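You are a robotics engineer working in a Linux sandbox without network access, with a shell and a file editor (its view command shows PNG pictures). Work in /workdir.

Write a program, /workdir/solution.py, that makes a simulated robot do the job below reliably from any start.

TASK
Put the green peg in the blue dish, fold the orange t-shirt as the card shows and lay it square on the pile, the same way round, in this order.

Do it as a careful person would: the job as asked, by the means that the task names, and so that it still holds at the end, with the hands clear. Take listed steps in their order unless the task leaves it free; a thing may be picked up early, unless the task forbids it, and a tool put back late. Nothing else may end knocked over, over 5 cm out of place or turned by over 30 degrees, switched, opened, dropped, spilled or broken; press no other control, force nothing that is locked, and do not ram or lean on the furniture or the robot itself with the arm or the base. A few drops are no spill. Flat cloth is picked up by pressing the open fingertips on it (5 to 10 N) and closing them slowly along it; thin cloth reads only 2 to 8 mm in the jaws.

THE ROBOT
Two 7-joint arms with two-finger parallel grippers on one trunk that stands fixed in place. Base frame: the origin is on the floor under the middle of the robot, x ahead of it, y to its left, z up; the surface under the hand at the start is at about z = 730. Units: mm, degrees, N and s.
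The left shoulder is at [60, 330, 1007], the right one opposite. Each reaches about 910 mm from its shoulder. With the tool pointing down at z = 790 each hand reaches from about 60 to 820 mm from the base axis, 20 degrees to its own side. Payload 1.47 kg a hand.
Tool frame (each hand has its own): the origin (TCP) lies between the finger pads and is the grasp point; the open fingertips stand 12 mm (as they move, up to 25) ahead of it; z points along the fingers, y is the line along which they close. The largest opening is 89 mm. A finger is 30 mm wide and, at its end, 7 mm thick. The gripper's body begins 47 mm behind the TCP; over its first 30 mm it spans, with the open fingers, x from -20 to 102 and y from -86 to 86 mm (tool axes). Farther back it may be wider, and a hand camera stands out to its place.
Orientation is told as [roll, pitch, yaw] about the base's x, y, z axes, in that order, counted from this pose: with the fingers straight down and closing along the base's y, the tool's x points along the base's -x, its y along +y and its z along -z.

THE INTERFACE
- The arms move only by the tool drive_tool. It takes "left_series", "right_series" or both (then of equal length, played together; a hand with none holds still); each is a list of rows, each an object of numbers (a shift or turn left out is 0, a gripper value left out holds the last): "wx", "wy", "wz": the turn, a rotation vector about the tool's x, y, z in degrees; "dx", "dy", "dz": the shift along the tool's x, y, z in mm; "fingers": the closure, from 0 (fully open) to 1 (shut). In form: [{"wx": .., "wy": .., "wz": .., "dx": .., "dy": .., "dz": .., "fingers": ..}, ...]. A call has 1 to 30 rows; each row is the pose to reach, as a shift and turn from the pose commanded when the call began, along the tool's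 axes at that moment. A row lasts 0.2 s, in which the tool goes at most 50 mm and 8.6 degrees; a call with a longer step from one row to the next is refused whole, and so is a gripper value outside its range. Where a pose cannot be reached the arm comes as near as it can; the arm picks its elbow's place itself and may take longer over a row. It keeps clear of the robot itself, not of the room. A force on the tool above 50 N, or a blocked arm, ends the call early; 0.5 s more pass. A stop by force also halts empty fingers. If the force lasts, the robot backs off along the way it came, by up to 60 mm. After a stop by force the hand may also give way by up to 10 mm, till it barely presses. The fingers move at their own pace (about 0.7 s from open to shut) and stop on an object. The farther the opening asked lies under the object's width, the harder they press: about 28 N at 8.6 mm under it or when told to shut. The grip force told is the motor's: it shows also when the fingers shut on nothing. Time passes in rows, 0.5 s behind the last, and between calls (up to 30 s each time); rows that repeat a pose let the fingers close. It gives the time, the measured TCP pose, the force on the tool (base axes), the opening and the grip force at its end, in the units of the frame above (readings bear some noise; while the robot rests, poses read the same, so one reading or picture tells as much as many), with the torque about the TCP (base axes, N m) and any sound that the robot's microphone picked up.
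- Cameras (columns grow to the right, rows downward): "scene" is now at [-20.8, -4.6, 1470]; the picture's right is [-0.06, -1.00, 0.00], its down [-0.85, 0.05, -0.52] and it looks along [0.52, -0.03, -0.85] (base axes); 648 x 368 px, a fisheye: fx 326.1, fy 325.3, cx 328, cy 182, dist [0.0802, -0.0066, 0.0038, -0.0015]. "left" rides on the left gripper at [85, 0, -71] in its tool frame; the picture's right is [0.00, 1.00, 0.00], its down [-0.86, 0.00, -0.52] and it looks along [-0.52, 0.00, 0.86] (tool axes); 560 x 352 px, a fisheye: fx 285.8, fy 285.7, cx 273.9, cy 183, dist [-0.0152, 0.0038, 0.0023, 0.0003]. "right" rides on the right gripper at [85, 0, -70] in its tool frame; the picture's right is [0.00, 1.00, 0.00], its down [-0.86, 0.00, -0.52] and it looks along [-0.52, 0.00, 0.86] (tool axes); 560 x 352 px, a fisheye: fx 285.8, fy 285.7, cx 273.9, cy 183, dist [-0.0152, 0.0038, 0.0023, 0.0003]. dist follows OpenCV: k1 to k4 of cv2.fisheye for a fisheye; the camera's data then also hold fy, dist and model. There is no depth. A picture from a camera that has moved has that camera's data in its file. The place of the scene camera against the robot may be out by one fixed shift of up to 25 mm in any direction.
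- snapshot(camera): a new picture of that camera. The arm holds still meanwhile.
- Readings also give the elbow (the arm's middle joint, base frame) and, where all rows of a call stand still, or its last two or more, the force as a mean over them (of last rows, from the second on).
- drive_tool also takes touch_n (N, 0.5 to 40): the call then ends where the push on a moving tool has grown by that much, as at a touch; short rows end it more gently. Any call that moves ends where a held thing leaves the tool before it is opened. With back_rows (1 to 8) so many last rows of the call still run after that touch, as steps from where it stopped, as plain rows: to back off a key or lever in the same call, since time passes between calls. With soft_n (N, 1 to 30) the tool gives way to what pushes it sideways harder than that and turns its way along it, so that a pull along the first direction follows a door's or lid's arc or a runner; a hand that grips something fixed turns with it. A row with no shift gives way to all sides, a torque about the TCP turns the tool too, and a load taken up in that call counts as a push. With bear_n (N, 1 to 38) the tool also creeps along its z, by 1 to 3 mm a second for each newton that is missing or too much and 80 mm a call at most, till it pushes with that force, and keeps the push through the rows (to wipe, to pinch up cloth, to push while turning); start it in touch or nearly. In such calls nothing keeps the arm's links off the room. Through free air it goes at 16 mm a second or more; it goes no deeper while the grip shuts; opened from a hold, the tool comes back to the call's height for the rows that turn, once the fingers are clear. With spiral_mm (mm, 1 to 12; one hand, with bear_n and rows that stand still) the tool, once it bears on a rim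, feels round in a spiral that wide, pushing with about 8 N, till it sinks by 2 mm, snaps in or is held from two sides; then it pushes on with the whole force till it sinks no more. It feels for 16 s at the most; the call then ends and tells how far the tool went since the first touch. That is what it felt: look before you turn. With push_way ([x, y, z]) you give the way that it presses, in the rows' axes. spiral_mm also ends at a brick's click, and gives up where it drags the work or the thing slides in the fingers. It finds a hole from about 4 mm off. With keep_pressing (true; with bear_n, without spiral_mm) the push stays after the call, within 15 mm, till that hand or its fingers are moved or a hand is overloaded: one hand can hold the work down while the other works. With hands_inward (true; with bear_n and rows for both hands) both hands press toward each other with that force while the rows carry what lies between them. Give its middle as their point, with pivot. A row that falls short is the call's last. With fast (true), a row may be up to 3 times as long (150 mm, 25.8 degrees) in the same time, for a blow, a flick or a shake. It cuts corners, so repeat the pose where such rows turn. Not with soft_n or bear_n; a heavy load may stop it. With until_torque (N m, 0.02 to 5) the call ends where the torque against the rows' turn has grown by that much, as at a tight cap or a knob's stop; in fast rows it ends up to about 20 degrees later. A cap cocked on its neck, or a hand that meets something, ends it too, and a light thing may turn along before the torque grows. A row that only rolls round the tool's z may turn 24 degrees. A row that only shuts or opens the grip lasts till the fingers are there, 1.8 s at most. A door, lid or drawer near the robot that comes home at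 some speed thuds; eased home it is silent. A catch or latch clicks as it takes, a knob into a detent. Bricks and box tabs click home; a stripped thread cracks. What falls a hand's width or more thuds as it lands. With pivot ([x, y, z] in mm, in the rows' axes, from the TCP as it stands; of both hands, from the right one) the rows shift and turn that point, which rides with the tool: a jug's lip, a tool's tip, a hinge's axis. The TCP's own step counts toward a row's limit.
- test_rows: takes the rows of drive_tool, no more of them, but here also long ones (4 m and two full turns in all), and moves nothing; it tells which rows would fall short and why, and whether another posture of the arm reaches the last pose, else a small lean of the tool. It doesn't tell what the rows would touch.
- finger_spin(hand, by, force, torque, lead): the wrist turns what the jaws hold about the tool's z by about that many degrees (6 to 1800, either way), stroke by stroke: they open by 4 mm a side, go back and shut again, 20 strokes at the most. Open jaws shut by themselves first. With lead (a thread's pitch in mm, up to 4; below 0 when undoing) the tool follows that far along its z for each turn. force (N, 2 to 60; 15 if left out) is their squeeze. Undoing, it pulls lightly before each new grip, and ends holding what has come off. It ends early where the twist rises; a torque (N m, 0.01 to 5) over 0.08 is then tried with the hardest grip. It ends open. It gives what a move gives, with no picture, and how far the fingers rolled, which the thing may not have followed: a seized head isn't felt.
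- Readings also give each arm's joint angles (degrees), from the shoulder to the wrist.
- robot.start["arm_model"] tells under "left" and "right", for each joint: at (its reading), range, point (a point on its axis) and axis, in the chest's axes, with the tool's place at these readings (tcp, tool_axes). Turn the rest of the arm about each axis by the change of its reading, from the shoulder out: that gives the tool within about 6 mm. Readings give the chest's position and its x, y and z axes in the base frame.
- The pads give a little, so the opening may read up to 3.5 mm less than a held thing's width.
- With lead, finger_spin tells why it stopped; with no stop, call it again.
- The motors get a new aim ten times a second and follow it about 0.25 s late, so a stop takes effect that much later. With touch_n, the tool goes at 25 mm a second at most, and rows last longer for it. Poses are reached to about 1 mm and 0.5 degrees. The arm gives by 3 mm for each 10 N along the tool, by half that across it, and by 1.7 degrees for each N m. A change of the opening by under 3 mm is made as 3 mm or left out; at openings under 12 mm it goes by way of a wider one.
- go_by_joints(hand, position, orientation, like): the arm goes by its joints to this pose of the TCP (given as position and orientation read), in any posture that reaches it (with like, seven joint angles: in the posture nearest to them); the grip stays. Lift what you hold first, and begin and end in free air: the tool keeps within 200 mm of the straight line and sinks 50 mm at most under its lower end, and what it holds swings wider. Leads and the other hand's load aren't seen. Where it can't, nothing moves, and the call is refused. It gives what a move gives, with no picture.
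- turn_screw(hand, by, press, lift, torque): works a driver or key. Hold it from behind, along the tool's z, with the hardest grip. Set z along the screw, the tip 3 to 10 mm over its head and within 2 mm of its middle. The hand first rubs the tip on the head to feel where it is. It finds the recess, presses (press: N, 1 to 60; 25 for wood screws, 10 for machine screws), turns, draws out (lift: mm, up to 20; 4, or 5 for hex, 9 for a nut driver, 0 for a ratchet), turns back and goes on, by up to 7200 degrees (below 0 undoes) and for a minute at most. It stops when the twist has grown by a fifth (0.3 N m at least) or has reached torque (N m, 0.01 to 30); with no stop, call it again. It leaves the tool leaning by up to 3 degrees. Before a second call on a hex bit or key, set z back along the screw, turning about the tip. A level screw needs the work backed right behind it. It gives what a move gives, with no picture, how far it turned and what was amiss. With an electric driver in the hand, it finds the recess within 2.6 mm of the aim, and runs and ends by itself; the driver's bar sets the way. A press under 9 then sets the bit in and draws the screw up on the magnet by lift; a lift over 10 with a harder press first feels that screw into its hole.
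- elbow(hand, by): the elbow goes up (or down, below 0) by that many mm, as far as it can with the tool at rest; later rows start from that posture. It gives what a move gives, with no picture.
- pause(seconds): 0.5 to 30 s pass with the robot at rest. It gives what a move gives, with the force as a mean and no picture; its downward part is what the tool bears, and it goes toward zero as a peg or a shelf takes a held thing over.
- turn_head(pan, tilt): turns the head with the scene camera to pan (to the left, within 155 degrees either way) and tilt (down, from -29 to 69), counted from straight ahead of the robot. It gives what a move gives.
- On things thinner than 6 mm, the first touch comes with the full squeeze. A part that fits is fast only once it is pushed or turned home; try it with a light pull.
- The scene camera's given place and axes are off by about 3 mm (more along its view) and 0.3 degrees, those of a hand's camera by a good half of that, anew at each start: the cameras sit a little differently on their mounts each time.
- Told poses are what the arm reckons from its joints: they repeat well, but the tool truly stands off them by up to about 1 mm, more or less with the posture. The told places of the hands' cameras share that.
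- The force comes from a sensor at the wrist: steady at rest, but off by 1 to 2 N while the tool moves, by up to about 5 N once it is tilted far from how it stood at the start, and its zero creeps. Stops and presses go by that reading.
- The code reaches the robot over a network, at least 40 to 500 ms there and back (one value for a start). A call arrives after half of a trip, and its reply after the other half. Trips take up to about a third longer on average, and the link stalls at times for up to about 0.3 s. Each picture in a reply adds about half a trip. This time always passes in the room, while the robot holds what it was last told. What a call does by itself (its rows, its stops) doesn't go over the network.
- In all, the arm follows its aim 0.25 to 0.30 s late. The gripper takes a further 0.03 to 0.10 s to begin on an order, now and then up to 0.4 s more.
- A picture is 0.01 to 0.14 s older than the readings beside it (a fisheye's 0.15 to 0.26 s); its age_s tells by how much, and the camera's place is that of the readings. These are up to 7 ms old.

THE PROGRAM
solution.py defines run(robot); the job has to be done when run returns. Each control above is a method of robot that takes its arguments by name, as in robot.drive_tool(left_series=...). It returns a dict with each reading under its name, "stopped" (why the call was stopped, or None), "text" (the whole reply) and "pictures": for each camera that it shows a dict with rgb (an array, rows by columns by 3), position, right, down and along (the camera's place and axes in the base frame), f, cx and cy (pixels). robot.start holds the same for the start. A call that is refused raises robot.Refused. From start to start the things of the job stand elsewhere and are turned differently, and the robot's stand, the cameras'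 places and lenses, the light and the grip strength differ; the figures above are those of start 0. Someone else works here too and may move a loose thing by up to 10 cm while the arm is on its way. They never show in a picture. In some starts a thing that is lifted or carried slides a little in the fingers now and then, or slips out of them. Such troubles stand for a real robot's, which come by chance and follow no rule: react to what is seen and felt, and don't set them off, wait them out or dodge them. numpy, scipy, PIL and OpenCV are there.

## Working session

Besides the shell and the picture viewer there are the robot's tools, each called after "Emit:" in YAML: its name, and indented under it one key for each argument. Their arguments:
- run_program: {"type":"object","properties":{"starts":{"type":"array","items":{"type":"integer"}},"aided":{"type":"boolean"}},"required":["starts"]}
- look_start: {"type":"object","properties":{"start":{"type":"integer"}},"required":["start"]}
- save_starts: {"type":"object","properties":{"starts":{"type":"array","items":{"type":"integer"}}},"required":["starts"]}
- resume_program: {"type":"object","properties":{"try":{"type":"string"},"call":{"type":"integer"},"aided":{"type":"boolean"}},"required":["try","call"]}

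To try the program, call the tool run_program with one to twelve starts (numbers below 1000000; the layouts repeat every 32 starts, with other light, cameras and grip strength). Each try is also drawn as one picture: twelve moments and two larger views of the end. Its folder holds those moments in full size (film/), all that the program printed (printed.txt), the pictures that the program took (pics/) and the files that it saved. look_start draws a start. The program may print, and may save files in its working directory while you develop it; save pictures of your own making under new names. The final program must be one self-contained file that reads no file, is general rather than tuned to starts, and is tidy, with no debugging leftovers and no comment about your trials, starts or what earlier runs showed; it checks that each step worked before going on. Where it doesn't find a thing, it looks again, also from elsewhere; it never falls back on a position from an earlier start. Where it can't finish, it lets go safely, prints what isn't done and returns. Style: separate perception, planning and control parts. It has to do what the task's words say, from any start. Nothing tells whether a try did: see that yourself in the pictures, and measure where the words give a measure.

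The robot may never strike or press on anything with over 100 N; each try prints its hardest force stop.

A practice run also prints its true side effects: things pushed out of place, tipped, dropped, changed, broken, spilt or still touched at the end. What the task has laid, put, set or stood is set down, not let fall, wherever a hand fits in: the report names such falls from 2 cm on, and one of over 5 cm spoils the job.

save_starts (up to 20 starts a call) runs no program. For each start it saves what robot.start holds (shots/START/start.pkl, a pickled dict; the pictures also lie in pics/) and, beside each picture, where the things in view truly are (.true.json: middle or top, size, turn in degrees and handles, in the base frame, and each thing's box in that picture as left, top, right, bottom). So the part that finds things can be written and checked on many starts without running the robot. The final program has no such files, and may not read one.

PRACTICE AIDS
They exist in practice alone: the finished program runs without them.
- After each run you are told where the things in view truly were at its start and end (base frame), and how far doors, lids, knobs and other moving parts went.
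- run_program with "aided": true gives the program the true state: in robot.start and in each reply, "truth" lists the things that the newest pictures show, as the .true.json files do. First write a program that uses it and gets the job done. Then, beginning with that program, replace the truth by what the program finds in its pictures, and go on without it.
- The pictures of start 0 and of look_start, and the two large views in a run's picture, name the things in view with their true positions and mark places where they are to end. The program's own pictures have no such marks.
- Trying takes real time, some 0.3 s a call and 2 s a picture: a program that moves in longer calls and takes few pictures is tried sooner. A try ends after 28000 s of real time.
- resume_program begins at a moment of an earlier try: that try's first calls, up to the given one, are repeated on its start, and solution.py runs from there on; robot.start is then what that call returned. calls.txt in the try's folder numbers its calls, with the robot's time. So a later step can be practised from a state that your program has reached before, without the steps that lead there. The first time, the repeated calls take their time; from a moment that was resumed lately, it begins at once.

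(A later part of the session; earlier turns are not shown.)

View /workdir/dev/m1.png

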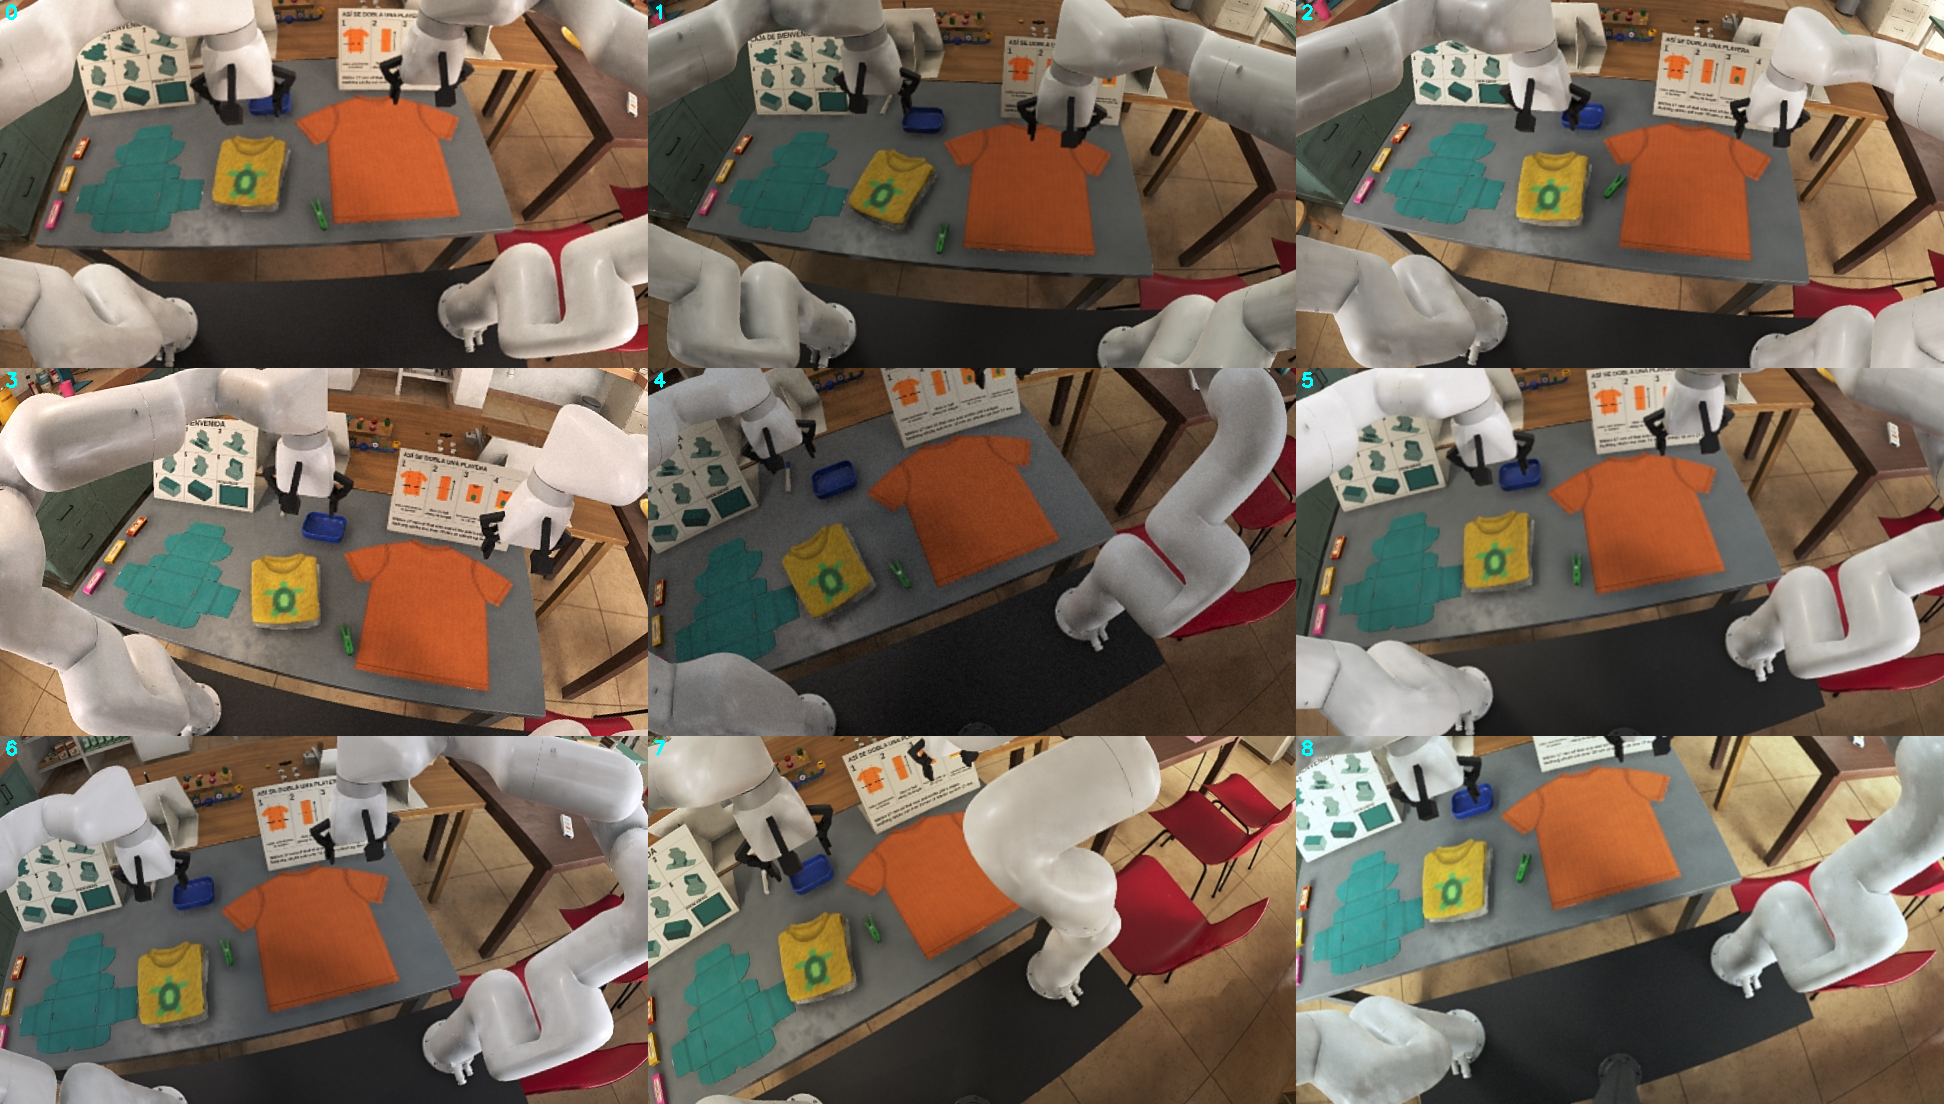

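View /workdir/dev/m2.png

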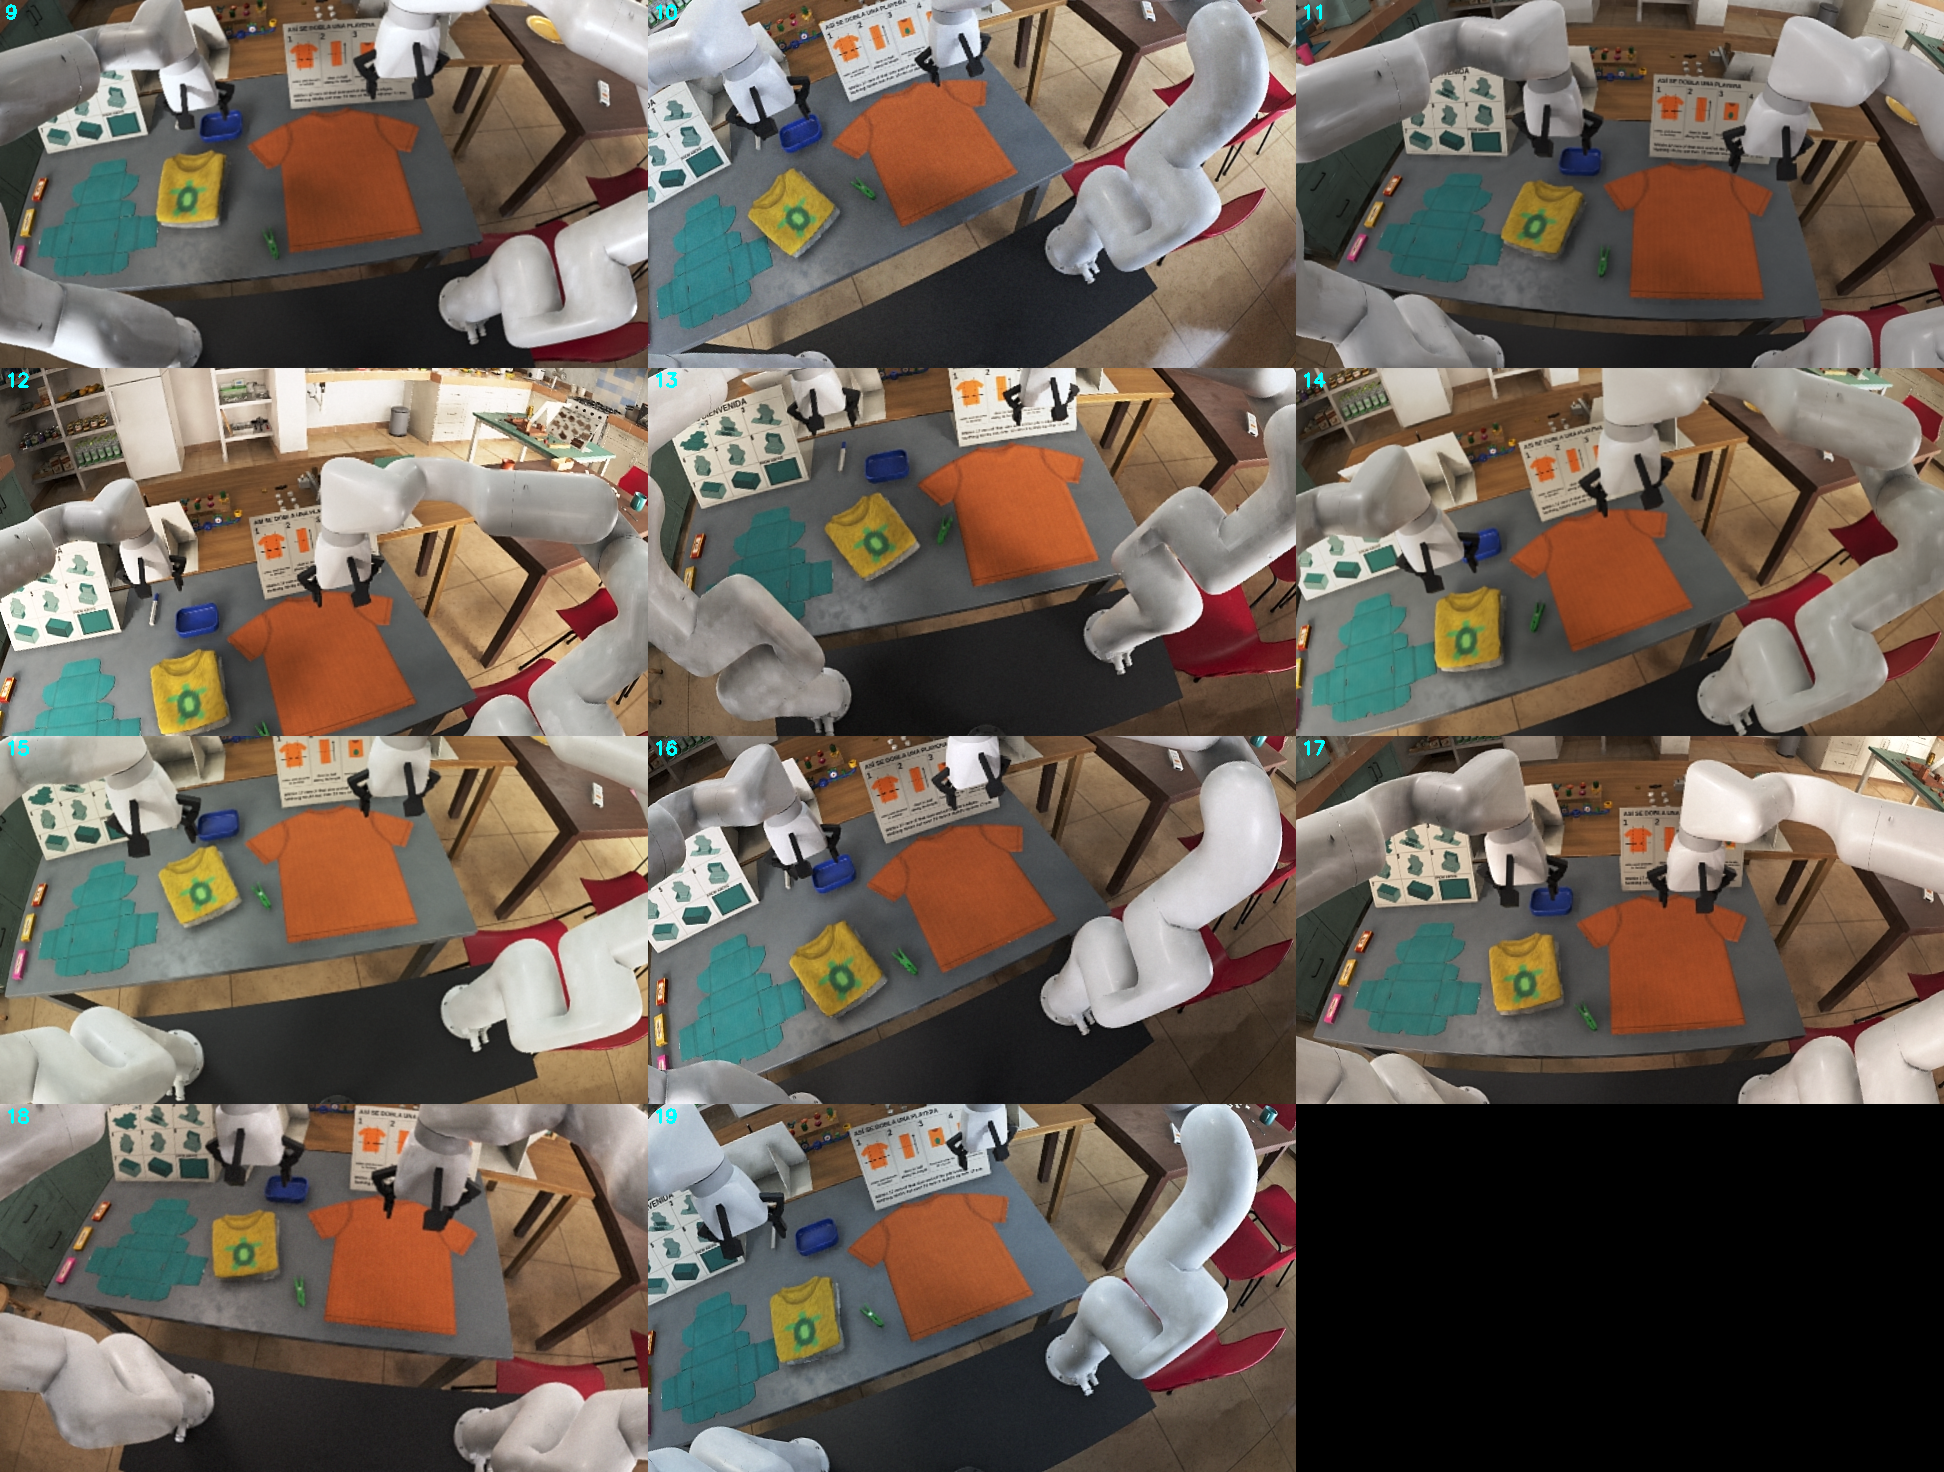

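```bash
cd /workdir; python3 -c "
import json,pickle
for i in range(20):
    d=pickle.load(open(f'shots/{i}/start.pkl','rb'))
    T={}
    for c in ['scene','left','right']:
        for t in json.load(open(f'shots/{i}/pics/000_{c}.true.json'))['things']:
            T[(t['name'],tuple(t.get('centre',t.get('top'))))]=t
    print(i,d['left_position'],d['left_orientation'],d['right_position'],d['right_orientation'],d['head pan, tilt'],d['chest position'])
    for t in T.values():
        if 'mailer' in t['name']: continue
        print('    ',{k:v for k,v in t.items() if k not in('box','corners','tilt')})
"
```

```text
0 [378.9, 99.1, 1065.4] [0.0, 0.0, 0.0] [410.8, -212.9, 1054.2] [0.0, 0.0, -0.1] [-3.3, 58.5] [-0.1, 0.2, 1006.9]
     {'name': 'green peg', 'centre': [325.0, -17.0, 738.0], 'size': [82.0, 22.0, 16.0], 'yaw': 17.0, 'foot_top_z': [730.0, 746.0]}
     {'name': 'kid dish', 'top': [727.0, 125.0, 735.0], 'size': [122.0, 92.0], 'yaw': -90.0}
     {'name': 'orange t-shirt', 'centre': [536.0, -215.0, 732.0], 'top_z': 738.0, 'own_corners': [[304.0, -382.0, 732.0], [305.0, -49.0, 732.0], [651.0, 37.0, 733.0], [651.0, -468.0, 733.0]], 'lies_open': 1.0, 'neck': [739.0, -215.0, 732.0]}
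     {'name': 'folded t-shirt', 'centre': [465.0, 165.0, 761.0], 'size': [189.0, 229.0, 21.0], 'yaw': -95.0, 'foot_top_z': [751.0, 772.0]}
     {'name': 'folded t-shirt', 'centre': [463.0, 153.0, 740.0], 'size': [189.0, 229.0, 21.0], 'yaw': -97.0, 'foot_top_z': [728.0, 752.0]}
1 [453.3, 216.5, 1053.0] [0.0, 0.0, 0.0] [443.8, -131.9, 1008.3] [0.0, 0.0, 0.0] [4.5, 54.7] [-0.1, -0.1, 1006.9]
     {'name': 'green peg', 'centre': [323.0, 105.0, 738.0], 'size': [82.0, 22.0, 16.0], 'yaw': -3.0, 'foot_top_z': [730.0, 746.0]}
     {'name': 'kid dish', 'top': [727.0, 225.0, 735.0], 'size': [122.0, 92.0], 'yaw': -90.0}
     {'name': 'orange t-shirt', 'centre': [536.0, -115.0, 732.0], 'top_z': 738.0, 'own_corners': [[305.0, -282.0, 732.0], [305.0, 51.0, 732.0], [651.0, 137.0, 733.0], [651.0, -367.0, 733.0]], 'lies_open': 1.0, 'neck': [739.0, -115.0, 732.0]}
     {'name': 'folded t-shirt', 'centre': [465.0, 264.0, 761.0], 'size': [189.0, 229.0, 21.0], 'yaw': -105.0, 'foot_top_z': [751.0, 772.0]}
     {'name': 'folded t-shirt', 'centre': [461.0, 256.0, 740.0], 'size': [189.0, 229.0, 21.0], 'yaw': -108.0, 'foot_top_z': [728.0, 752.0]}
     {'name': 'blue dish', 'centre': [727.0, 225.0, 744.0], 'size': [130.0, 100.0, 28.0], 'yaw': -90.0, 'foot_top_z': [730.0, 758.0]}
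2 [418.0, 198.4, 1033.2] [-0.1, 0.1, 0.1] [486.8, -231.9, 986.0] [0.0, 0.0, 0.0] [7.4, 55.1] [-0.0, -0.1, 1006.8]
     {'name': 'green peg', 'centre': [474.0, 86.0, 738.0], 'size': [82.0, 22.0, 16.0], 'yaw': -27.0, 'foot_top_z': [730.0, 746.0]}
     {'name': 'kid dish', 'top': [727.0, 225.0, 735.0], 'size': [122.0, 92.0], 'yaw': -90.0}
     {'name': 'orange t-shirt', 'centre': [536.0, -115.0, 732.0], 'top_z': 738.0, 'own_corners': [[304.0, -282.0, 732.0], [305.0, 51.0, 732.0], [651.0, 137.0, 733.0], [651.0, -368.0, 733.0]], 'lies_open': 1.0, 'neck': [739.0, -115.0, 732.0]}
     {'name': 'folded t-shirt', 'centre': [450.0, 251.0, 761.0], 'size': [189.0, 229.0, 21.0], 'yaw': -82.0, 'foot_top_z': [751.0, 772.0]}
     {'name': 'folded t-shirt', 'centre': [452.0, 248.0, 740.0], 'size': [189.0, 229.0, 21.0], 'yaw': -85.0, 'foot_top_z': [728.0, 752.0]}
     {'name': 'folding card', 'centre': [854.0, -200.0, 845.0], 'size': [400.0, 173.0, 231.0], 'yaw': -92.0, 'foot_top_z': [730.0, 961.0]}
     {'name': 'blue dish', 'centre': [727.0, 225.0, 744.0], 'size': [130.0, 100.0, 28.0], 'yaw': -90.0, 'foot_top_z': [730.0, 758.0]}
3 [438.6, 148.0, 1052.8] [0.0, 0.0, 0.0] [393.7, -243.3, 1063.7] [0.0, 0.0, 0.0] [13.0, 50.1] [0.1, 0.1, 1006.9]
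     {'name': 'green peg', 'centre': [322.0, 33.0, 738.0], 'size': [82.0, 22.0, 16.0], 'yaw': 22.0, 'foot_top_z': [730.0, 746.0]}
     {'name': 'kid dish', 'top': [677.0, 175.0, 735.0], 'size': [122.0, 92.0], 'yaw': -90.0}
     {'name': 'orange t-shirt', 'centre': [486.0, -165.0, 732.0], 'top_z': 738.0, 'own_corners': [[254.0, -332.0, 732.0], [255.0, 1.0, 732.0], [601.0, 87.0, 733.0], [601.0, -418.0, 733.0]], 'lies_open': 1.0, 'neck': [689.0, -165.0, 732.0]}
     {'name': 'folded t-shirt', 'centre': [429.0, 224.0, 761.0], 'size': [189.0, 229.0, 21.0], 'yaw': -72.0, 'foot_top_z': [751.0, 772.0]}
     {'name': 'folded t-shirt', 'centre': [431.0, 220.0, 740.0], 'size': [189.0, 229.0, 21.0], 'yaw': -75.0, 'foot_top_z': [728.0, 752.0]}
     {'name': 'blue dish', 'centre': [677.0, 175.0, 744.0], 'size': [130.0, 100.0, 28.0], 'yaw': -90.0, 'foot_top_z': [730.0, 758.0]}
4 [573.7, 163.7, 966.2] [0.0, -0.1, 0.0] [549.7, -329.2, 1028.3] [0.0, -0.1, 0.0] [-22.7, 63.9] [0.1, -0.1, 1007.1]
     {'name': 'green peg', 'centre': [317.0, 24.0, 738.0], 'size': [82.0, 22.0, 16.0], 'yaw': 13.0, 'foot_top_z': [730.0, 746.0]}
     {'name': 'kid dish', 'top': [677.0, 125.0, 735.0], 'size': [122.0, 92.0], 'yaw': -90.0}
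     {'name': 'orange t-shirt', 'centre': [486.0, -215.0, 732.0], 'top_z': 738.0, 'own_corners': [[255.0, -382.0, 732.0], [255.0, -49.0, 732.0], [601.0, 37.0, 733.0], [601.0, -467.0, 733.0]], 'lies_open': 1.0, 'neck': [689.0, -215.0, 732.0]}
     {'name': 'blue dish', 'centre': [677.0, 125.0, 744.0], 'size': [130.0, 100.0, 28.0], 'yaw': -90.0, 'foot_top_z': [730.0, 758.0]}
     {'name': 'folded t-shirt', 'centre': [401.0, 199.0, 761.0], 'size': [189.0, 229.0, 21.0], 'yaw': -76.0, 'foot_top_z': [751.0, 772.0]}
     {'name': 'folded t-shirt', 'centre': [403.0, 197.0, 740.0], 'size': [189.0, 229.0, 21.0], 'yaw': -78.0, 'foot_top_z': [728.0, 752.0]}
     {'name': 'felt pen', 'centre': [761.0, 271.0, 737.0], 'size': [16.0, 14.0, 113.0], 'yaw': 86.0, 'foot_top_z': [730.0, 744.0]}
     {'name': 'folding card', 'centre': [803.0, -304.0, 845.0], 'size': [400.0, 173.0, 231.0], 'yaw': -89.0, 'foot_top_z': [730.0, 961.0]}
     {'name': 'felt pen cap', 'centre': [817.0, 267.0, 737.0], 'size': [14.0, 14.0, 34.0], 'yaw': 86.0, 'foot_top_z': [730.0, 744.0]}
5 [438.6, 148.9, 1007.5] [0.1, -0.1, -0.1] [407.7, -219.7, 1034.3] [0.1, 0.0, -0.1] [-11.2, 60.7] [0.1, -0.0, 1007.0]
     {'name': 'green peg', 'centre': [327.0, 39.0, 738.0], 'size': [82.0, 22.0, 16.0], 'yaw': -6.0, 'foot_top_z': [730.0, 746.0]}
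     {'name': 'kid dish', 'top': [677.0, 175.0, 735.0], 'size': [122.0, 92.0], 'yaw': -90.0}
     {'name': 'orange t-shirt', 'centre': [486.0, -165.0, 732.0], 'top_z': 738.0, 'own_corners': [[254.0, -332.0, 732.0], [255.0, 1.0, 732.0], [601.0, 87.0, 733.0], [601.0, -418.0, 733.0]], 'lies_open': 1.0, 'neck': [689.0, -165.0, 732.0]}
     {'name': 'folded t-shirt', 'centre': [422.0, 241.0, 761.0], 'size': [189.0, 229.0, 21.0], 'yaw': -90.0, 'foot_top_z': [751.0, 772.0]}
     {'name': 'folded t-shirt', 'centre': [421.0, 232.0, 740.0], 'size': [189.0, 229.0, 21.0], 'yaw': -92.0, 'foot_top_z': [728.0, 752.0]}
     {'name': 'blue dish', 'centre': [677.0, 175.0, 744.0], 'size': [130.0, 100.0, 28.0], 'yaw': -90.0, 'foot_top_z': [730.0, 758.0]}
6 [487.8, 216.6, 983.6] [0.0, 0.0, -0.1] [421.6, -191.5, 1037.8] [0.0, -0.1, 0.0] [-14.5, 54.6] [-0.1, 0.0, 1007.0]
     {'name': 'green peg', 'centre': [444.0, 135.0, 738.0], 'size': [82.0, 22.0, 16.0], 'yaw': 8.0, 'foot_top_z': [730.0, 746.0]}
     {'name': 'kid dish', 'top': [677.0, 225.0, 735.0], 'size': [122.0, 92.0], 'yaw': -90.0}
     {'name': 'orange t-shirt', 'centre': [486.0, -115.0, 732.0], 'top_z': 738.0, 'own_corners': [[254.0, -282.0, 732.0], [255.0, 51.0, 732.0], [601.0, 137.0, 733.0], [601.0, -368.0, 733.0]], 'lies_open': 1.0, 'neck': [689.0, -115.0, 732.0]}
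     {'name': 'folded t-shirt', 'centre': [383.0, 289.0, 761.0], 'size': [189.0, 229.0, 21.0], 'yaw': -89.0, 'foot_top_z': [751.0, 772.0]}
     {'name': 'folded t-shirt', 'centre': [382.0, 280.0, 740.0], 'size': [189.0, 229.0, 21.0], 'yaw': -92.0, 'foot_top_z': [728.0, 752.0]}
     {'name': 'blue dish', 'centre': [677.0, 225.0, 744.0], 'size': [130.0, 100.0, 28.0], 'yaw': -90.0, 'foot_top_z': [730.0, 758.0]}
     {'name': 'felt pen', 'centre': [761.0, 371.0, 737.0], 'size': [16.0, 14.0, 113.0], 'yaw': 86.0, 'foot_top_z': [730.0, 744.0]}
     {'name': 'felt pen cap', 'centre': [817.0, 367.0, 737.0], 'size': [14.0, 14.0, 34.0], 'yaw': 86.0, 'foot_top_z': [730.0, 744.0]}
     {'name': 'folding card', 'centre': [805.0, -216.0, 845.0], 'size': [400.0, 173.0, 231.0], 'yaw': -89.0, 'foot_top_z': [730.0, 961.0]}
7 [390.7, 30.1, 1072.3] [0.0, 0.0, 0.0] [506.1, -326.6, 1034.8] [0.0, 0.0, 0.0] [-32.5, 60.6] [-0.2, 0.1, 1007.1]
     {'name': 'green peg', 'centre': [403.0, -17.0, 738.0], 'size': [82.0, 22.0, 16.0], 'yaw': 1.0, 'foot_top_z': [730.0, 746.0]}
     {'name': 'kid dish', 'top': [677.0, 75.0, 735.0], 'size': [122.0, 92.0], 'yaw': -90.0}
     {'name': 'orange t-shirt', 'centre': [486.0, -265.0, 732.0], 'top_z': 738.0, 'own_corners': [[255.0, -432.0, 732.0], [255.0, -99.0, 732.0], [601.0, -13.0, 733.0], [601.0, -517.0, 733.0]], 'lies_open': 1.0, 'neck': [689.0, -265.0, 732.0]}
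     {'name': 'folded t-shirt', 'centre': [412.0, 143.0, 761.0], 'size': [189.0, 229.0, 21.0], 'yaw': -101.0, 'foot_top_z': [751.0, 772.0]}
     {'name': 'folded t-shirt', 'centre': [409.0, 131.0, 740.0], 'size': [189.0, 229.0, 21.0], 'yaw': -103.0, 'foot_top_z': [728.0, 752.0]}
     {'name': 'folding card', 'centre': [808.0, -358.0, 845.0], 'size': [400.0, 173.0, 231.0], 'yaw': -89.0, 'foot_top_z': [730.0, 961.0]}
     {'name': 'blue dish', 'centre': [677.0, 75.0, 744.0], 'size': [130.0, 100.0, 28.0], 'yaw': -90.0, 'foot_top_z': [730.0, 758.0]}
8 [432.1, 165.3, 1037.5] [0.0, 0.0, 0.0] [485.5, -221.6, 997.1] [-0.1, 0.0, -0.1] [-16.5, 68.8] [0.2, -0.1, 1007.2]
     {'name': 'green peg', 'centre': [442.0, 103.0, 738.0], 'size': [82.0, 22.0, 16.0], 'yaw': -24.0, 'foot_top_z': [730.0, 746.0]}
     {'name': 'kid dish', 'top': [727.0, 225.0, 735.0], 'size': [122.0, 92.0], 'yaw': -90.0}
     {'name': 'orange t-shirt', 'centre': [536.0, -115.0, 732.0], 'top_z': 738.0, 'own_corners': [[305.0, -282.0, 732.0], [305.0, 51.0, 732.0], [651.0, 137.0, 733.0], [651.0, -367.0, 733.0]], 'lies_open': 1.0, 'neck': [739.0, -115.0, 732.0]}
     {'name': 'folded t-shirt', 'centre': [464.0, 288.0, 761.0], 'size': [189.0, 229.0, 21.0], 'yaw': -95.0, 'foot_top_z': [751.0, 772.0]}
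     {'name': 'folded t-shirt', 'centre': [462.0, 275.0, 740.0], 'size': [189.0, 229.0, 21.0], 'yaw': -98.0, 'foot_top_z': [728.0, 752.0]}
     {'name': 'folding card', 'centre': [867.0, -202.0, 845.0], 'size': [400.0, 173.0, 231.0], 'yaw': -90.0, 'foot_top_z': [730.0, 961.0]}
     {'name': 'blue dish', 'centre': [727.0, 225.0, 744.0], 'size': [130.0, 100.0, 28.0], 'yaw': -90.0, 'foot_top_z': [730.0, 758.0]}
9 [504.3, 197.5, 969.6] [0.0, 0.0, -0.1] [419.2, -196.4, 1068.6] [0.0, 0.0, -0.1] [-8.6, 58.3] [0.0, -0.0, 1006.9]
     {'name': 'green peg', 'centre': [282.0, 92.0, 738.0], 'size': [82.0, 22.0, 16.0], 'yaw': 14.0, 'foot_top_z': [730.0, 746.0]}
     {'name': 'kid dish', 'top': [677.0, 225.0, 735.0], 'size': [122.0, 92.0], 'yaw': -90.0}
     {'name': 'orange t-shirt', 'centre': [486.0, -115.0, 732.0], 'top_z': 738.0, 'own_corners': [[254.0, -282.0, 732.0], [255.0, 51.0, 732.0], [601.0, 137.0, 733.0], [601.0, -368.0, 733.0]], 'lies_open': 1.0, 'neck': [689.0, -115.0, 732.0]}
     {'name': 'folded t-shirt', 'centre': [469.0, 299.0, 761.0], 'size': [189.0, 229.0, 21.0], 'yaw': -94.0, 'foot_top_z': [751.0, 772.0]}
     {'name': 'folded t-shirt', 'centre': [467.0, 288.0, 740.0], 'size': [189.0, 229.0, 21.0], 'yaw': -96.0, 'foot_top_z': [728.0, 752.0]}
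     {'name': 'blue dish', 'centre': [677.0, 225.0, 744.0], 'size': [130.0, 100.0, 28.0], 'yaw': -90.0, 'foot_top_z': [730.0, 758.0]}
     {'name': 'felt pen', 'centre': [761.0, 371.0, 737.0], 'size': [16.0, 14.0, 113.0], 'yaw': 86.0, 'foot_top_z': [730.0, 744.0]}
     {'name': 'felt pen cap', 'centre': [817.0, 367.0, 737.0], 'size': [14.0, 14.0, 34.0], 'yaw': 86.0, 'foot_top_z': [730.0, 744.0]}
10 [483.4, 126.6, 1029.2] [0.0, 0.0, 0.0] [479.7, -247.2, 976.4] [-0.1, 0.0, 0.1] [-28.1, 60.8] [-0.0, -0.0, 1007.0]
     {'name': 'green peg', 'centre': [447.0, 50.0, 738.0], 'size': [82.0, 22.0, 16.0], 'yaw': 24.0, 'foot_top_z': [730.0, 746.0]}
     {'name': 'kid dish', 'top': [727.0, 175.0, 735.0], 'size': [122.0, 92.0], 'yaw': -90.0}
     {'name': 'orange t-shirt', 'centre': [536.0, -165.0, 732.0], 'top_z': 738.0, 'own_corners': [[304.0, -332.0, 732.0], [305.0, 1.0, 732.0], [651.0, 87.0, 733.0], [651.0, -418.0, 733.0]], 'lies_open': 1.0, 'neck': [739.0, -165.0, 732.0]}
     {'name': 'folded t-shirt', 'centre': [479.0, 257.0, 761.0], 'size': [189.0, 229.0, 21.0], 'yaw': -63.0, 'foot_top_z': [751.0, 772.0]}
     {'name': 'folded t-shirt', 'centre': [481.0, 246.0, 740.0], 'size': [189.0, 229.0, 21.0], 'yaw': -65.0, 'foot_top_z': [728.0, 752.0]}
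     {'name': 'blue dish', 'centre': [727.0, 175.0, 744.0], 'size': [130.0, 100.0, 28.0], 'yaw': -90.0, 'foot_top_z': [730.0, 758.0]}
     {'name': 'folding card', 'centre': [863.0, -204.0, 845.0], 'size': [400.0, 173.0, 231.0], 'yaw': -91.0, 'foot_top_z': [730.0, 961.0]}
11 [438.2, 147.7, 1043.3] [0.0, 0.1, 0.0] [399.9, -232.6, 1053.4] [-0.1, -0.1, 0.1] [2.9, 49.9] [0.1, -0.1, 1006.8]
     {'name': 'green peg', 'centre': [342.0, 72.0, 738.0], 'size': [82.0, 22.0, 16.0], 'yaw': -3.0, 'foot_top_z': [730.0, 746.0]}
     {'name': 'kid dish', 'top': [677.0, 175.0, 735.0], 'size': [122.0, 92.0], 'yaw': -90.0}
     {'name': 'orange t-shirt', 'centre': [486.0, -165.0, 732.0], 'top_z': 738.0, 'own_corners': [[254.0, -332.0, 732.0], [255.0, 1.0, 732.0], [601.0, 87.0, 733.0], [601.0, -418.0, 733.0]], 'lies_open': 1.0, 'neck': [689.0, -165.0, 732.0]}
     {'name': 'folded t-shirt', 'centre': [465.0, 249.0, 761.0], 'size': [189.0, 229.0, 21.0], 'yaw': -100.0, 'foot_top_z': [751.0, 772.0]}
     {'name': 'folded t-shirt', 'centre': [462.0, 237.0, 740.0], 'size': [189.0, 229.0, 21.0], 'yaw': -103.0, 'foot_top_z': [728.0, 752.0]}
     {'name': 'blue dish', 'centre': [677.0, 175.0, 744.0], 'size': [130.0, 100.0, 28.0], 'yaw': -90.0, 'foot_top_z': [730.0, 758.0]}
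12 [609.2, 211.4, 962.7] [-0.1, 0.0, 0.1] [424.7, -181.1, 1013.1] [0.2, 0.1, 0.0] [-17.9, 39.7] [-0.1, -0.1, 1006.9]
     {'name': 'green peg', 'centre': [281.0, 38.0, 738.0], 'size': [82.0, 22.0, 16.0], 'yaw': 15.0, 'foot_top_z': [730.0, 746.0]}
     {'name': 'kid dish', 'top': [677.0, 175.0, 735.0], 'size': [122.0, 92.0], 'yaw': -90.0}
     {'name': 'orange t-shirt', 'centre': [486.0, -165.0, 732.0], 'top_z': 738.0, 'own_corners': [[254.0, -332.0, 732.0], [255.0, 1.0, 732.0], [601.0, 87.0, 733.0], [601.0, -418.0, 733.0]], 'lies_open': 1.0, 'neck': [689.0, -165.0, 732.0]}
     {'name': 'blue dish', 'centre': [677.0, 175.0, 744.0], 'size': [130.0, 100.0, 28.0], 'yaw': -90.0, 'foot_top_z': [730.0, 758.0]}
     {'name': 'folded t-shirt', 'centre': [447.0, 209.0, 761.0], 'size': [189.0, 229.0, 21.0], 'yaw': -84.0, 'foot_top_z': [751.0, 772.0]}
     {'name': 'folded t-shirt', 'centre': [449.0, 204.0, 740.0], 'size': [189.0, 229.0, 21.0], 'yaw': -87.0, 'foot_top_z': [728.0, 752.0]}
     {'name': 'felt pen', 'centre': [761.0, 321.0, 737.0], 'size': [16.0, 14.0, 113.0], 'yaw': 86.0, 'foot_top_z': [730.0, 744.0]}
     {'name': 'felt pen cap', 'centre': [817.0, 317.0, 737.0], 'size': [14.0, 14.0, 34.0], 'yaw': 86.0, 'foot_top_z': [730.0, 744.0]}
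     {'name': 'folding card', 'centre': [800.0, -240.0, 845.0], 'size': [400.0, 173.0, 231.0], 'yaw': -90.0, 'foot_top_z': [730.0, 961.0]}
13 [622.3, 209.0, 982.2] [0.0, 0.0, 0.0] [526.5, -258.4, 984.9] [-0.1, -0.1, 0.0] [-12.4, 62.6] [-0.1, 0.1, 1006.8]
     {'name': 'green peg', 'centre': [421.0, -6.0, 738.0], 'size': [82.0, 22.0, 16.0], 'yaw': -26.0, 'foot_top_z': [730.0, 746.0]}
     {'name': 'kid dish', 'top': [677.0, 125.0, 735.0], 'size': [122.0, 92.0], 'yaw': -90.0}
     {'name': 'orange t-shirt', 'centre': [486.0, -215.0, 732.0], 'top_z': 738.0, 'own_corners': [[254.0, -382.0, 732.0], [255.0, -49.0, 732.0], [601.0, 37.0, 733.0], [601.0, -468.0, 733.0]], 'lies_open': 1.0, 'neck': [689.0, -215.0, 732.0]}
     {'name': 'blue dish', 'centre': [677.0, 125.0, 744.0], 'size': [130.0, 100.0, 28.0], 'yaw': -90.0, 'foot_top_z': [730.0, 758.0]}
     {'name': 'folded t-shirt', 'centre': [449.0, 189.0, 761.0], 'size': [189.0, 229.0, 21.0], 'yaw': -62.0, 'foot_top_z': [751.0, 772.0]}
     {'name': 'felt pen', 'centre': [761.0, 271.0, 737.0], 'size': [16.0, 14.0, 113.0], 'yaw': 86.0, 'foot_top_z': [730.0, 744.0]}
     {'name': 'folded t-shirt', 'centre': [452.0, 177.0, 740.0], 'size': [189.0, 229.0, 21.0], 'yaw': -65.0, 'foot_top_z': [728.0, 752.0]}
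     {'name': 'felt pen cap', 'centre': [817.0, 267.0, 737.0], 'size': [14.0, 14.0, 34.0], 'yaw': 86.0, 'foot_top_z': [730.0, 744.0]}
     {'name': 'folding card', 'centre': [806.0, -302.0, 845.0], 'size': [400.0, 173.0, 231.0], 'yaw': -89.0, 'foot_top_z': [730.0, 961.0]}
14 [442.5, 135.7, 983.9] [0.0, 0.0, 0.1] [401.7, -230.9, 1072.1] [-0.1, -0.1, -0.1] [-22.2, 50.9] [-0.0, 0.2, 1007.0]
     {'name': 'green peg', 'centre': [424.0, 9.0, 738.0], 'size': [82.0, 22.0, 16.0], 'yaw': -29.0, 'foot_top_z': [730.0, 746.0]}
     {'name': 'kid dish', 'top': [727.0, 125.0, 735.0], 'size': [122.0, 92.0], 'yaw': -90.0}
     {'name': 'orange t-shirt', 'centre': [536.0, -215.0, 732.0], 'top_z': 738.0, 'own_corners': [[304.0, -382.0, 732.0], [305.0, -49.0, 732.0], [651.0, 37.0, 733.0], [651.0, -468.0, 733.0]], 'lies_open': 1.0, 'neck': [739.0, -215.0, 732.0]}
     {'name': 'folded t-shirt', 'centre': [454.0, 187.0, 761.0], 'size': [189.0, 229.0, 21.0], 'yaw': -98.0, 'foot_top_z': [751.0, 772.0]}
     {'name': 'folded t-shirt', 'centre': [451.0, 173.0, 740.0], 'size': [189.0, 229.0, 21.0], 'yaw': -100.0, 'foot_top_z': [728.0, 752.0]}
     {'name': 'blue dish', 'centre': [727.0, 125.0, 744.0], 'size': [130.0, 100.0, 28.0], 'yaw': -90.0, 'foot_top_z': [730.0, 758.0]}
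15 [402.1, 229.0, 1048.3] [0.0, 0.0, 0.0] [422.8, -187.7, 1030.1] [0.0, 0.0, 0.0] [-9.7, 62.3] [0.1, -0.1, 1006.8]
     {'name': 'green peg', 'centre': [446.0, 104.0, 738.0], 'size': [82.0, 22.0, 16.0], 'yaw': 24.0, 'foot_top_z': [730.0, 746.0]}
     {'name': 'kid dish', 'top': [727.0, 225.0, 735.0], 'size': [122.0, 92.0], 'yaw': -90.0}
     {'name': 'orange t-shirt', 'centre': [536.0, -115.0, 732.0], 'top_z': 738.0, 'own_corners': [[304.0, -282.0, 732.0], [305.0, 51.0, 732.0], [651.0, 137.0, 733.0], [651.0, -368.0, 733.0]], 'lies_open': 1.0, 'neck': [739.0, -115.0, 732.0]}
     {'name': 'folded t-shirt', 'centre': [513.0, 279.0, 761.0], 'size': [189.0, 229.0, 21.0], 'yaw': -68.0, 'foot_top_z': [751.0, 772.0]}
     {'name': 'folded t-shirt', 'centre': [515.0, 272.0, 740.0], 'size': [189.0, 229.0, 21.0], 'yaw': -71.0, 'foot_top_z': [728.0, 752.0]}
     {'name': 'blue dish', 'centre': [727.0, 225.0, 744.0], 'size': [130.0, 100.0, 28.0], 'yaw': -90.0, 'foot_top_z': [730.0, 758.0]}
16 [512.5, 71.8, 966.5] [0.0, 0.0, 0.0] [480.2, -296.3, 1021.8] [0.1, -0.1, 0.0] [-26.4, 60.3] [-0.1, 0.1, 1007.1]
     {'name': 'green peg', 'centre': [317.0, -29.0, 738.0], 'size': [82.0, 22.0, 16.0], 'yaw': 18.0, 'foot_top_z': [730.0, 746.0]}
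     {'name': 'kid dish', 'top': [677.0, 75.0, 735.0], 'size': [122.0, 92.0], 'yaw': -90.0}
     {'name': 'orange t-shirt', 'centre': [486.0, -265.0, 732.0], 'top_z': 738.0, 'own_corners': [[254.0, -432.0, 732.0], [255.0, -99.0, 732.0], [601.0, -13.0, 733.0], [601.0, -518.0, 733.0]], 'lies_open': 1.0, 'neck': [689.0, -265.0, 732.0]}
     {'name': 'folded t-shirt', 'centre': [380.0, 141.0, 761.0], 'size': [189.0, 229.0, 21.0], 'yaw': -74.0, 'foot_top_z': [751.0, 772.0]}
     {'name': 'folded t-shirt', 'centre': [382.0, 138.0, 740.0], 'size': [189.0, 229.0, 21.0], 'yaw': -76.0, 'foot_top_z': [728.0, 752.0]}
     {'name': 'blue dish', 'centre': [677.0, 75.0, 744.0], 'size': [130.0, 100.0, 28.0], 'yaw': -90.0, 'foot_top_z': [730.0, 758.0]}
     {'name': 'felt pen', 'centre': [761.0, 221.0, 737.0], 'size': [16.0, 14.0, 113.0], 'yaw': 86.0, 'foot_top_z': [730.0, 744.0]}
     {'name': 'folding card', 'centre': [803.0, -310.0, 845.0], 'size': [400.0, 173.0, 231.0], 'yaw': -92.0, 'foot_top_z': [730.0, 961.0]}
     {'name': 'felt pen cap', 'centre': [817.0, 217.0, 737.0], 'size': [14.0, 14.0, 34.0], 'yaw': 86.0, 'foot_top_z': [730.0, 744.0]}
17 [438.5, 149.3, 1031.7] [0.0, 0.0, 0.0] [432.1, -166.4, 1004.5] [0.1, 0.0, -0.2] [-2.6, 50.6] [-0.1, 0.1, 1007.0]
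     {'name': 'green peg', 'centre': [301.0, 59.0, 738.0], 'size': [82.0, 22.0, 16.0], 'yaw': 30.0, 'foot_top_z': [730.0, 746.0]}
     {'name': 'kid dish', 'top': [677.0, 175.0, 735.0], 'size': [122.0, 92.0], 'yaw': -90.0}
     {'name': 'orange t-shirt', 'centre': [486.0, -165.0, 732.0], 'top_z': 738.0, 'own_corners': [[254.0, -332.0, 732.0], [255.0, 1.0, 732.0], [601.0, 87.0, 733.0], [601.0, -418.0, 733.0]], 'lies_open': 1.0, 'neck': [689.0, -165.0, 732.0]}
     {'name': 'folded t-shirt', 'centre': [428.0, 225.0, 761.0], 'size': [189.0, 229.0, 21.0], 'yaw': -77.0, 'foot_top_z': [751.0, 772.0]}
     {'name': 'folded t-shirt', 'centre': [430.0, 223.0, 740.0], 'size': [189.0, 229.0, 21.0], 'yaw': -79.0, 'foot_top_z': [728.0, 752.0]}
     {'name': 'blue dish', 'centre': [677.0, 175.0, 744.0], 'size': [130.0, 100.0, 28.0], 'yaw': -90.0, 'foot_top_z': [730.0, 758.0]}
     {'name': 'folding card', 'centre': [808.0, -245.0, 845.0], 'size': [400.0, 173.0, 231.0], 'yaw': -90.0, 'foot_top_z': [730.0, 961.0]}
18 [425.2, 182.5, 1070.0] [0.0, 0.0, 0.0] [378.3, -100.2, 1066.0] [0.0, 0.0, 0.0] [7.4, 60.7] [-0.1, 0.0, 1007.0]
     {'name': 'green peg', 'centre': [376.0, 121.0, 738.0], 'size': [82.0, 22.0, 16.0], 'yaw': 16.0, 'foot_top_z': [730.0, 746.0]}
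     {'name': 'kid dish', 'top': [727.0, 225.0, 735.0], 'size': [122.0, 92.0], 'yaw': -90.0}
     {'name': 'orange t-shirt', 'centre': [536.0, -115.0, 732.0], 'top_z': 738.0, 'own_corners': [[304.0, -282.0, 732.0], [305.0, 51.0, 732.0], [651.0, 137.0, 733.0], [651.0, -368.0, 733.0]], 'lies_open': 1.0, 'neck': [739.0, -115.0, 732.0]}
     {'name': 'folded t-shirt', 'centre': [501.0, 297.0, 761.0], 'size': [189.0, 229.0, 21.0], 'yaw': -74.0, 'foot_top_z': [751.0, 772.0]}
     {'name': 'folded t-shirt', 'centre': [503.0, 294.0, 740.0], 'size': [189.0, 229.0, 21.0], 'yaw': -76.0, 'foot_top_z': [728.0, 752.0]}
19 [418.3, 197.3, 1056.6] [0.0, 0.0, -0.1] [529.2, -302.3, 969.7] [-0.1, -0.1, -0.1] [-23.2, 60.3] [-0.1, 0.1, 1007.2]
     {'name': 'green peg', 'centre': [357.0, 73.0, 738.0], 'size': [82.0, 22.0, 16.0], 'yaw': 27.0, 'foot_top_z': [730.0, 746.0]}
     {'name': 'kid dish', 'top': [677.0, 175.0, 735.0], 'size': [122.0, 92.0], 'yaw': -90.0}
     {'name': 'orange t-shirt', 'centre': [486.0, -165.0, 732.0], 'top_z': 738.0, 'own_corners': [[254.0, -332.0, 732.0], [255.0, 1.0, 732.0], [601.0, 87.0, 733.0], [601.0, -418.0, 733.0]], 'lies_open': 1.0, 'neck': [689.0, -165.0, 732.0]}
     {'name': 'folded t-shirt', 'centre': [416.0, 244.0, 761.0], 'size': [189.0, 229.0, 21.0], 'yaw': -92.0, 'foot_top_z': [751.0, 772.0]}
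     {'name': 'folded t-shirt', 'centre': [414.0, 234.0, 740.0], 'size': [189.0, 229.0, 21.0], 'yaw': -94.0, 'foot_top_z': [728.0, 752.0]}
     {'name': 'folding card', 'centre': [800.0, -220.0, 845.0], 'size': [400.0, 173.0, 231.0], 'yaw': -89.0, 'foot_top_z': [730.0, 961.0]}
     {'name': 'blue dish', 'centre': [677.0, 175.0, 744.0], 'size': [130.0, 100.0, 28.0], 'yaw': -90.0, 'foot_top_z': [730.0, 758.0]}
```

```bash
cd /workdir; cat > dev/lib0.py <<'E'
import numpy as np, cv2, time
from scipy.spatial.transform import Rotation as Rot, Slerp
R0 = np.diag([-1.0, 1.0, -1.0])
def rpy(r, p, y):
    return Rot.from_euler('xyz', [r, p, y], degrees=True).as_matrix() @ R0
class Arms:
    def __init__(s, robot):
        s.r = robot; s.last = robot.start
        s.cmd = {h: s.meas(h) for h in ('left', 'right')}
    def meas(s, h):
        return np.array(s.last[h + '_position'], float), rpy(*s.last[h + '_orientation'])
    def rows(s, h, poses):
        p0, Q0 = s.cmd[h]; out = []
        for p, Q, f in poses:
            d = Q0.T @ (p - p0); w = Rot.from_matrix(Q0.T @ Q).as_rotvec(degrees=True)
            row = dict(dx=d[0], dy=d[1], dz=d[2], wx=w[0], wy=w[1], wz=w[2])
            if f is not None: row['fingers'] = f
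            out.append({k: float(v) for k, v in row.items()})
        return out
    def move(s, step=40, turn=8, n=None, fingers=None, opts={}, **goals):
        N = 1
        for h, (p, Q) in goals.items():
            p0, Q0 = s.cmd[h]
            N = max(N, int(np.ceil(np.linalg.norm(np.array(p) - p0) / step)), int(np.ceil(np.degrees(Rot.from_matrix(Q0.T @ Q).magnitude()) / turn)))
        N = n or N
        paths = {}
        for h, (p, Q) in goals.items():
            p0, Q0 = s.cmd[h]; w = Rot.from_matrix(Q0.T @ Q).as_rotvec()
            paths[h] = [(p0 + (np.array(p) - p0) * t, Q0 @ Rot.from_rotvec(w * t).as_matrix(), fingers) for t in np.arange(1, N + 1) / N]
        return s.play(paths, **opts)
    def play(s, paths, **opts):
        N = len(next(iter(paths.values())))
        for i in range(0, N, 30):
            kw = {h + '_series': s.rows(h, P[i:i + 30]) for h, P in paths.items()}
            s.last = s.r.drive_tool(**kw, **opts)
            for h, P in paths.items():
                s.cmd[h] = P[i:i + 30][-1][:2]
            if s.last['stopped'] or opts:
                for h in paths: s.cmd[h] = s.meas(h)
            if s.last['stopped']: break
        return s.last
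E
cat dev/lib0.py > solution.py; cat >> solution.py <<'E'
def run(robot):
    A = Arms(robot)
    r = A.move(right=([620, -200, 900], rpy(0, -25, 0)), left=([400, 350, 1050], rpy(0,0,0)))
    print(r['text']); print(r.keys(), r['pictures'].keys())
    r = robot.snapshot(camera='right'); print(r['text'])
    for y in (-110,-290):
        r = A.move(right=([720, y, 830], rpy(0, -35, 0)))
        print(r['text'])
        robot.snapshot(camera='right')
    A.move(right=([400, -500, 1050], rpy(0,0,0)))
    r=robot.turn_head(pan=-10, tilt=45); print(r['text'])
    robot.snapshot(camera='scene')
E
```

```text
(no output)
```

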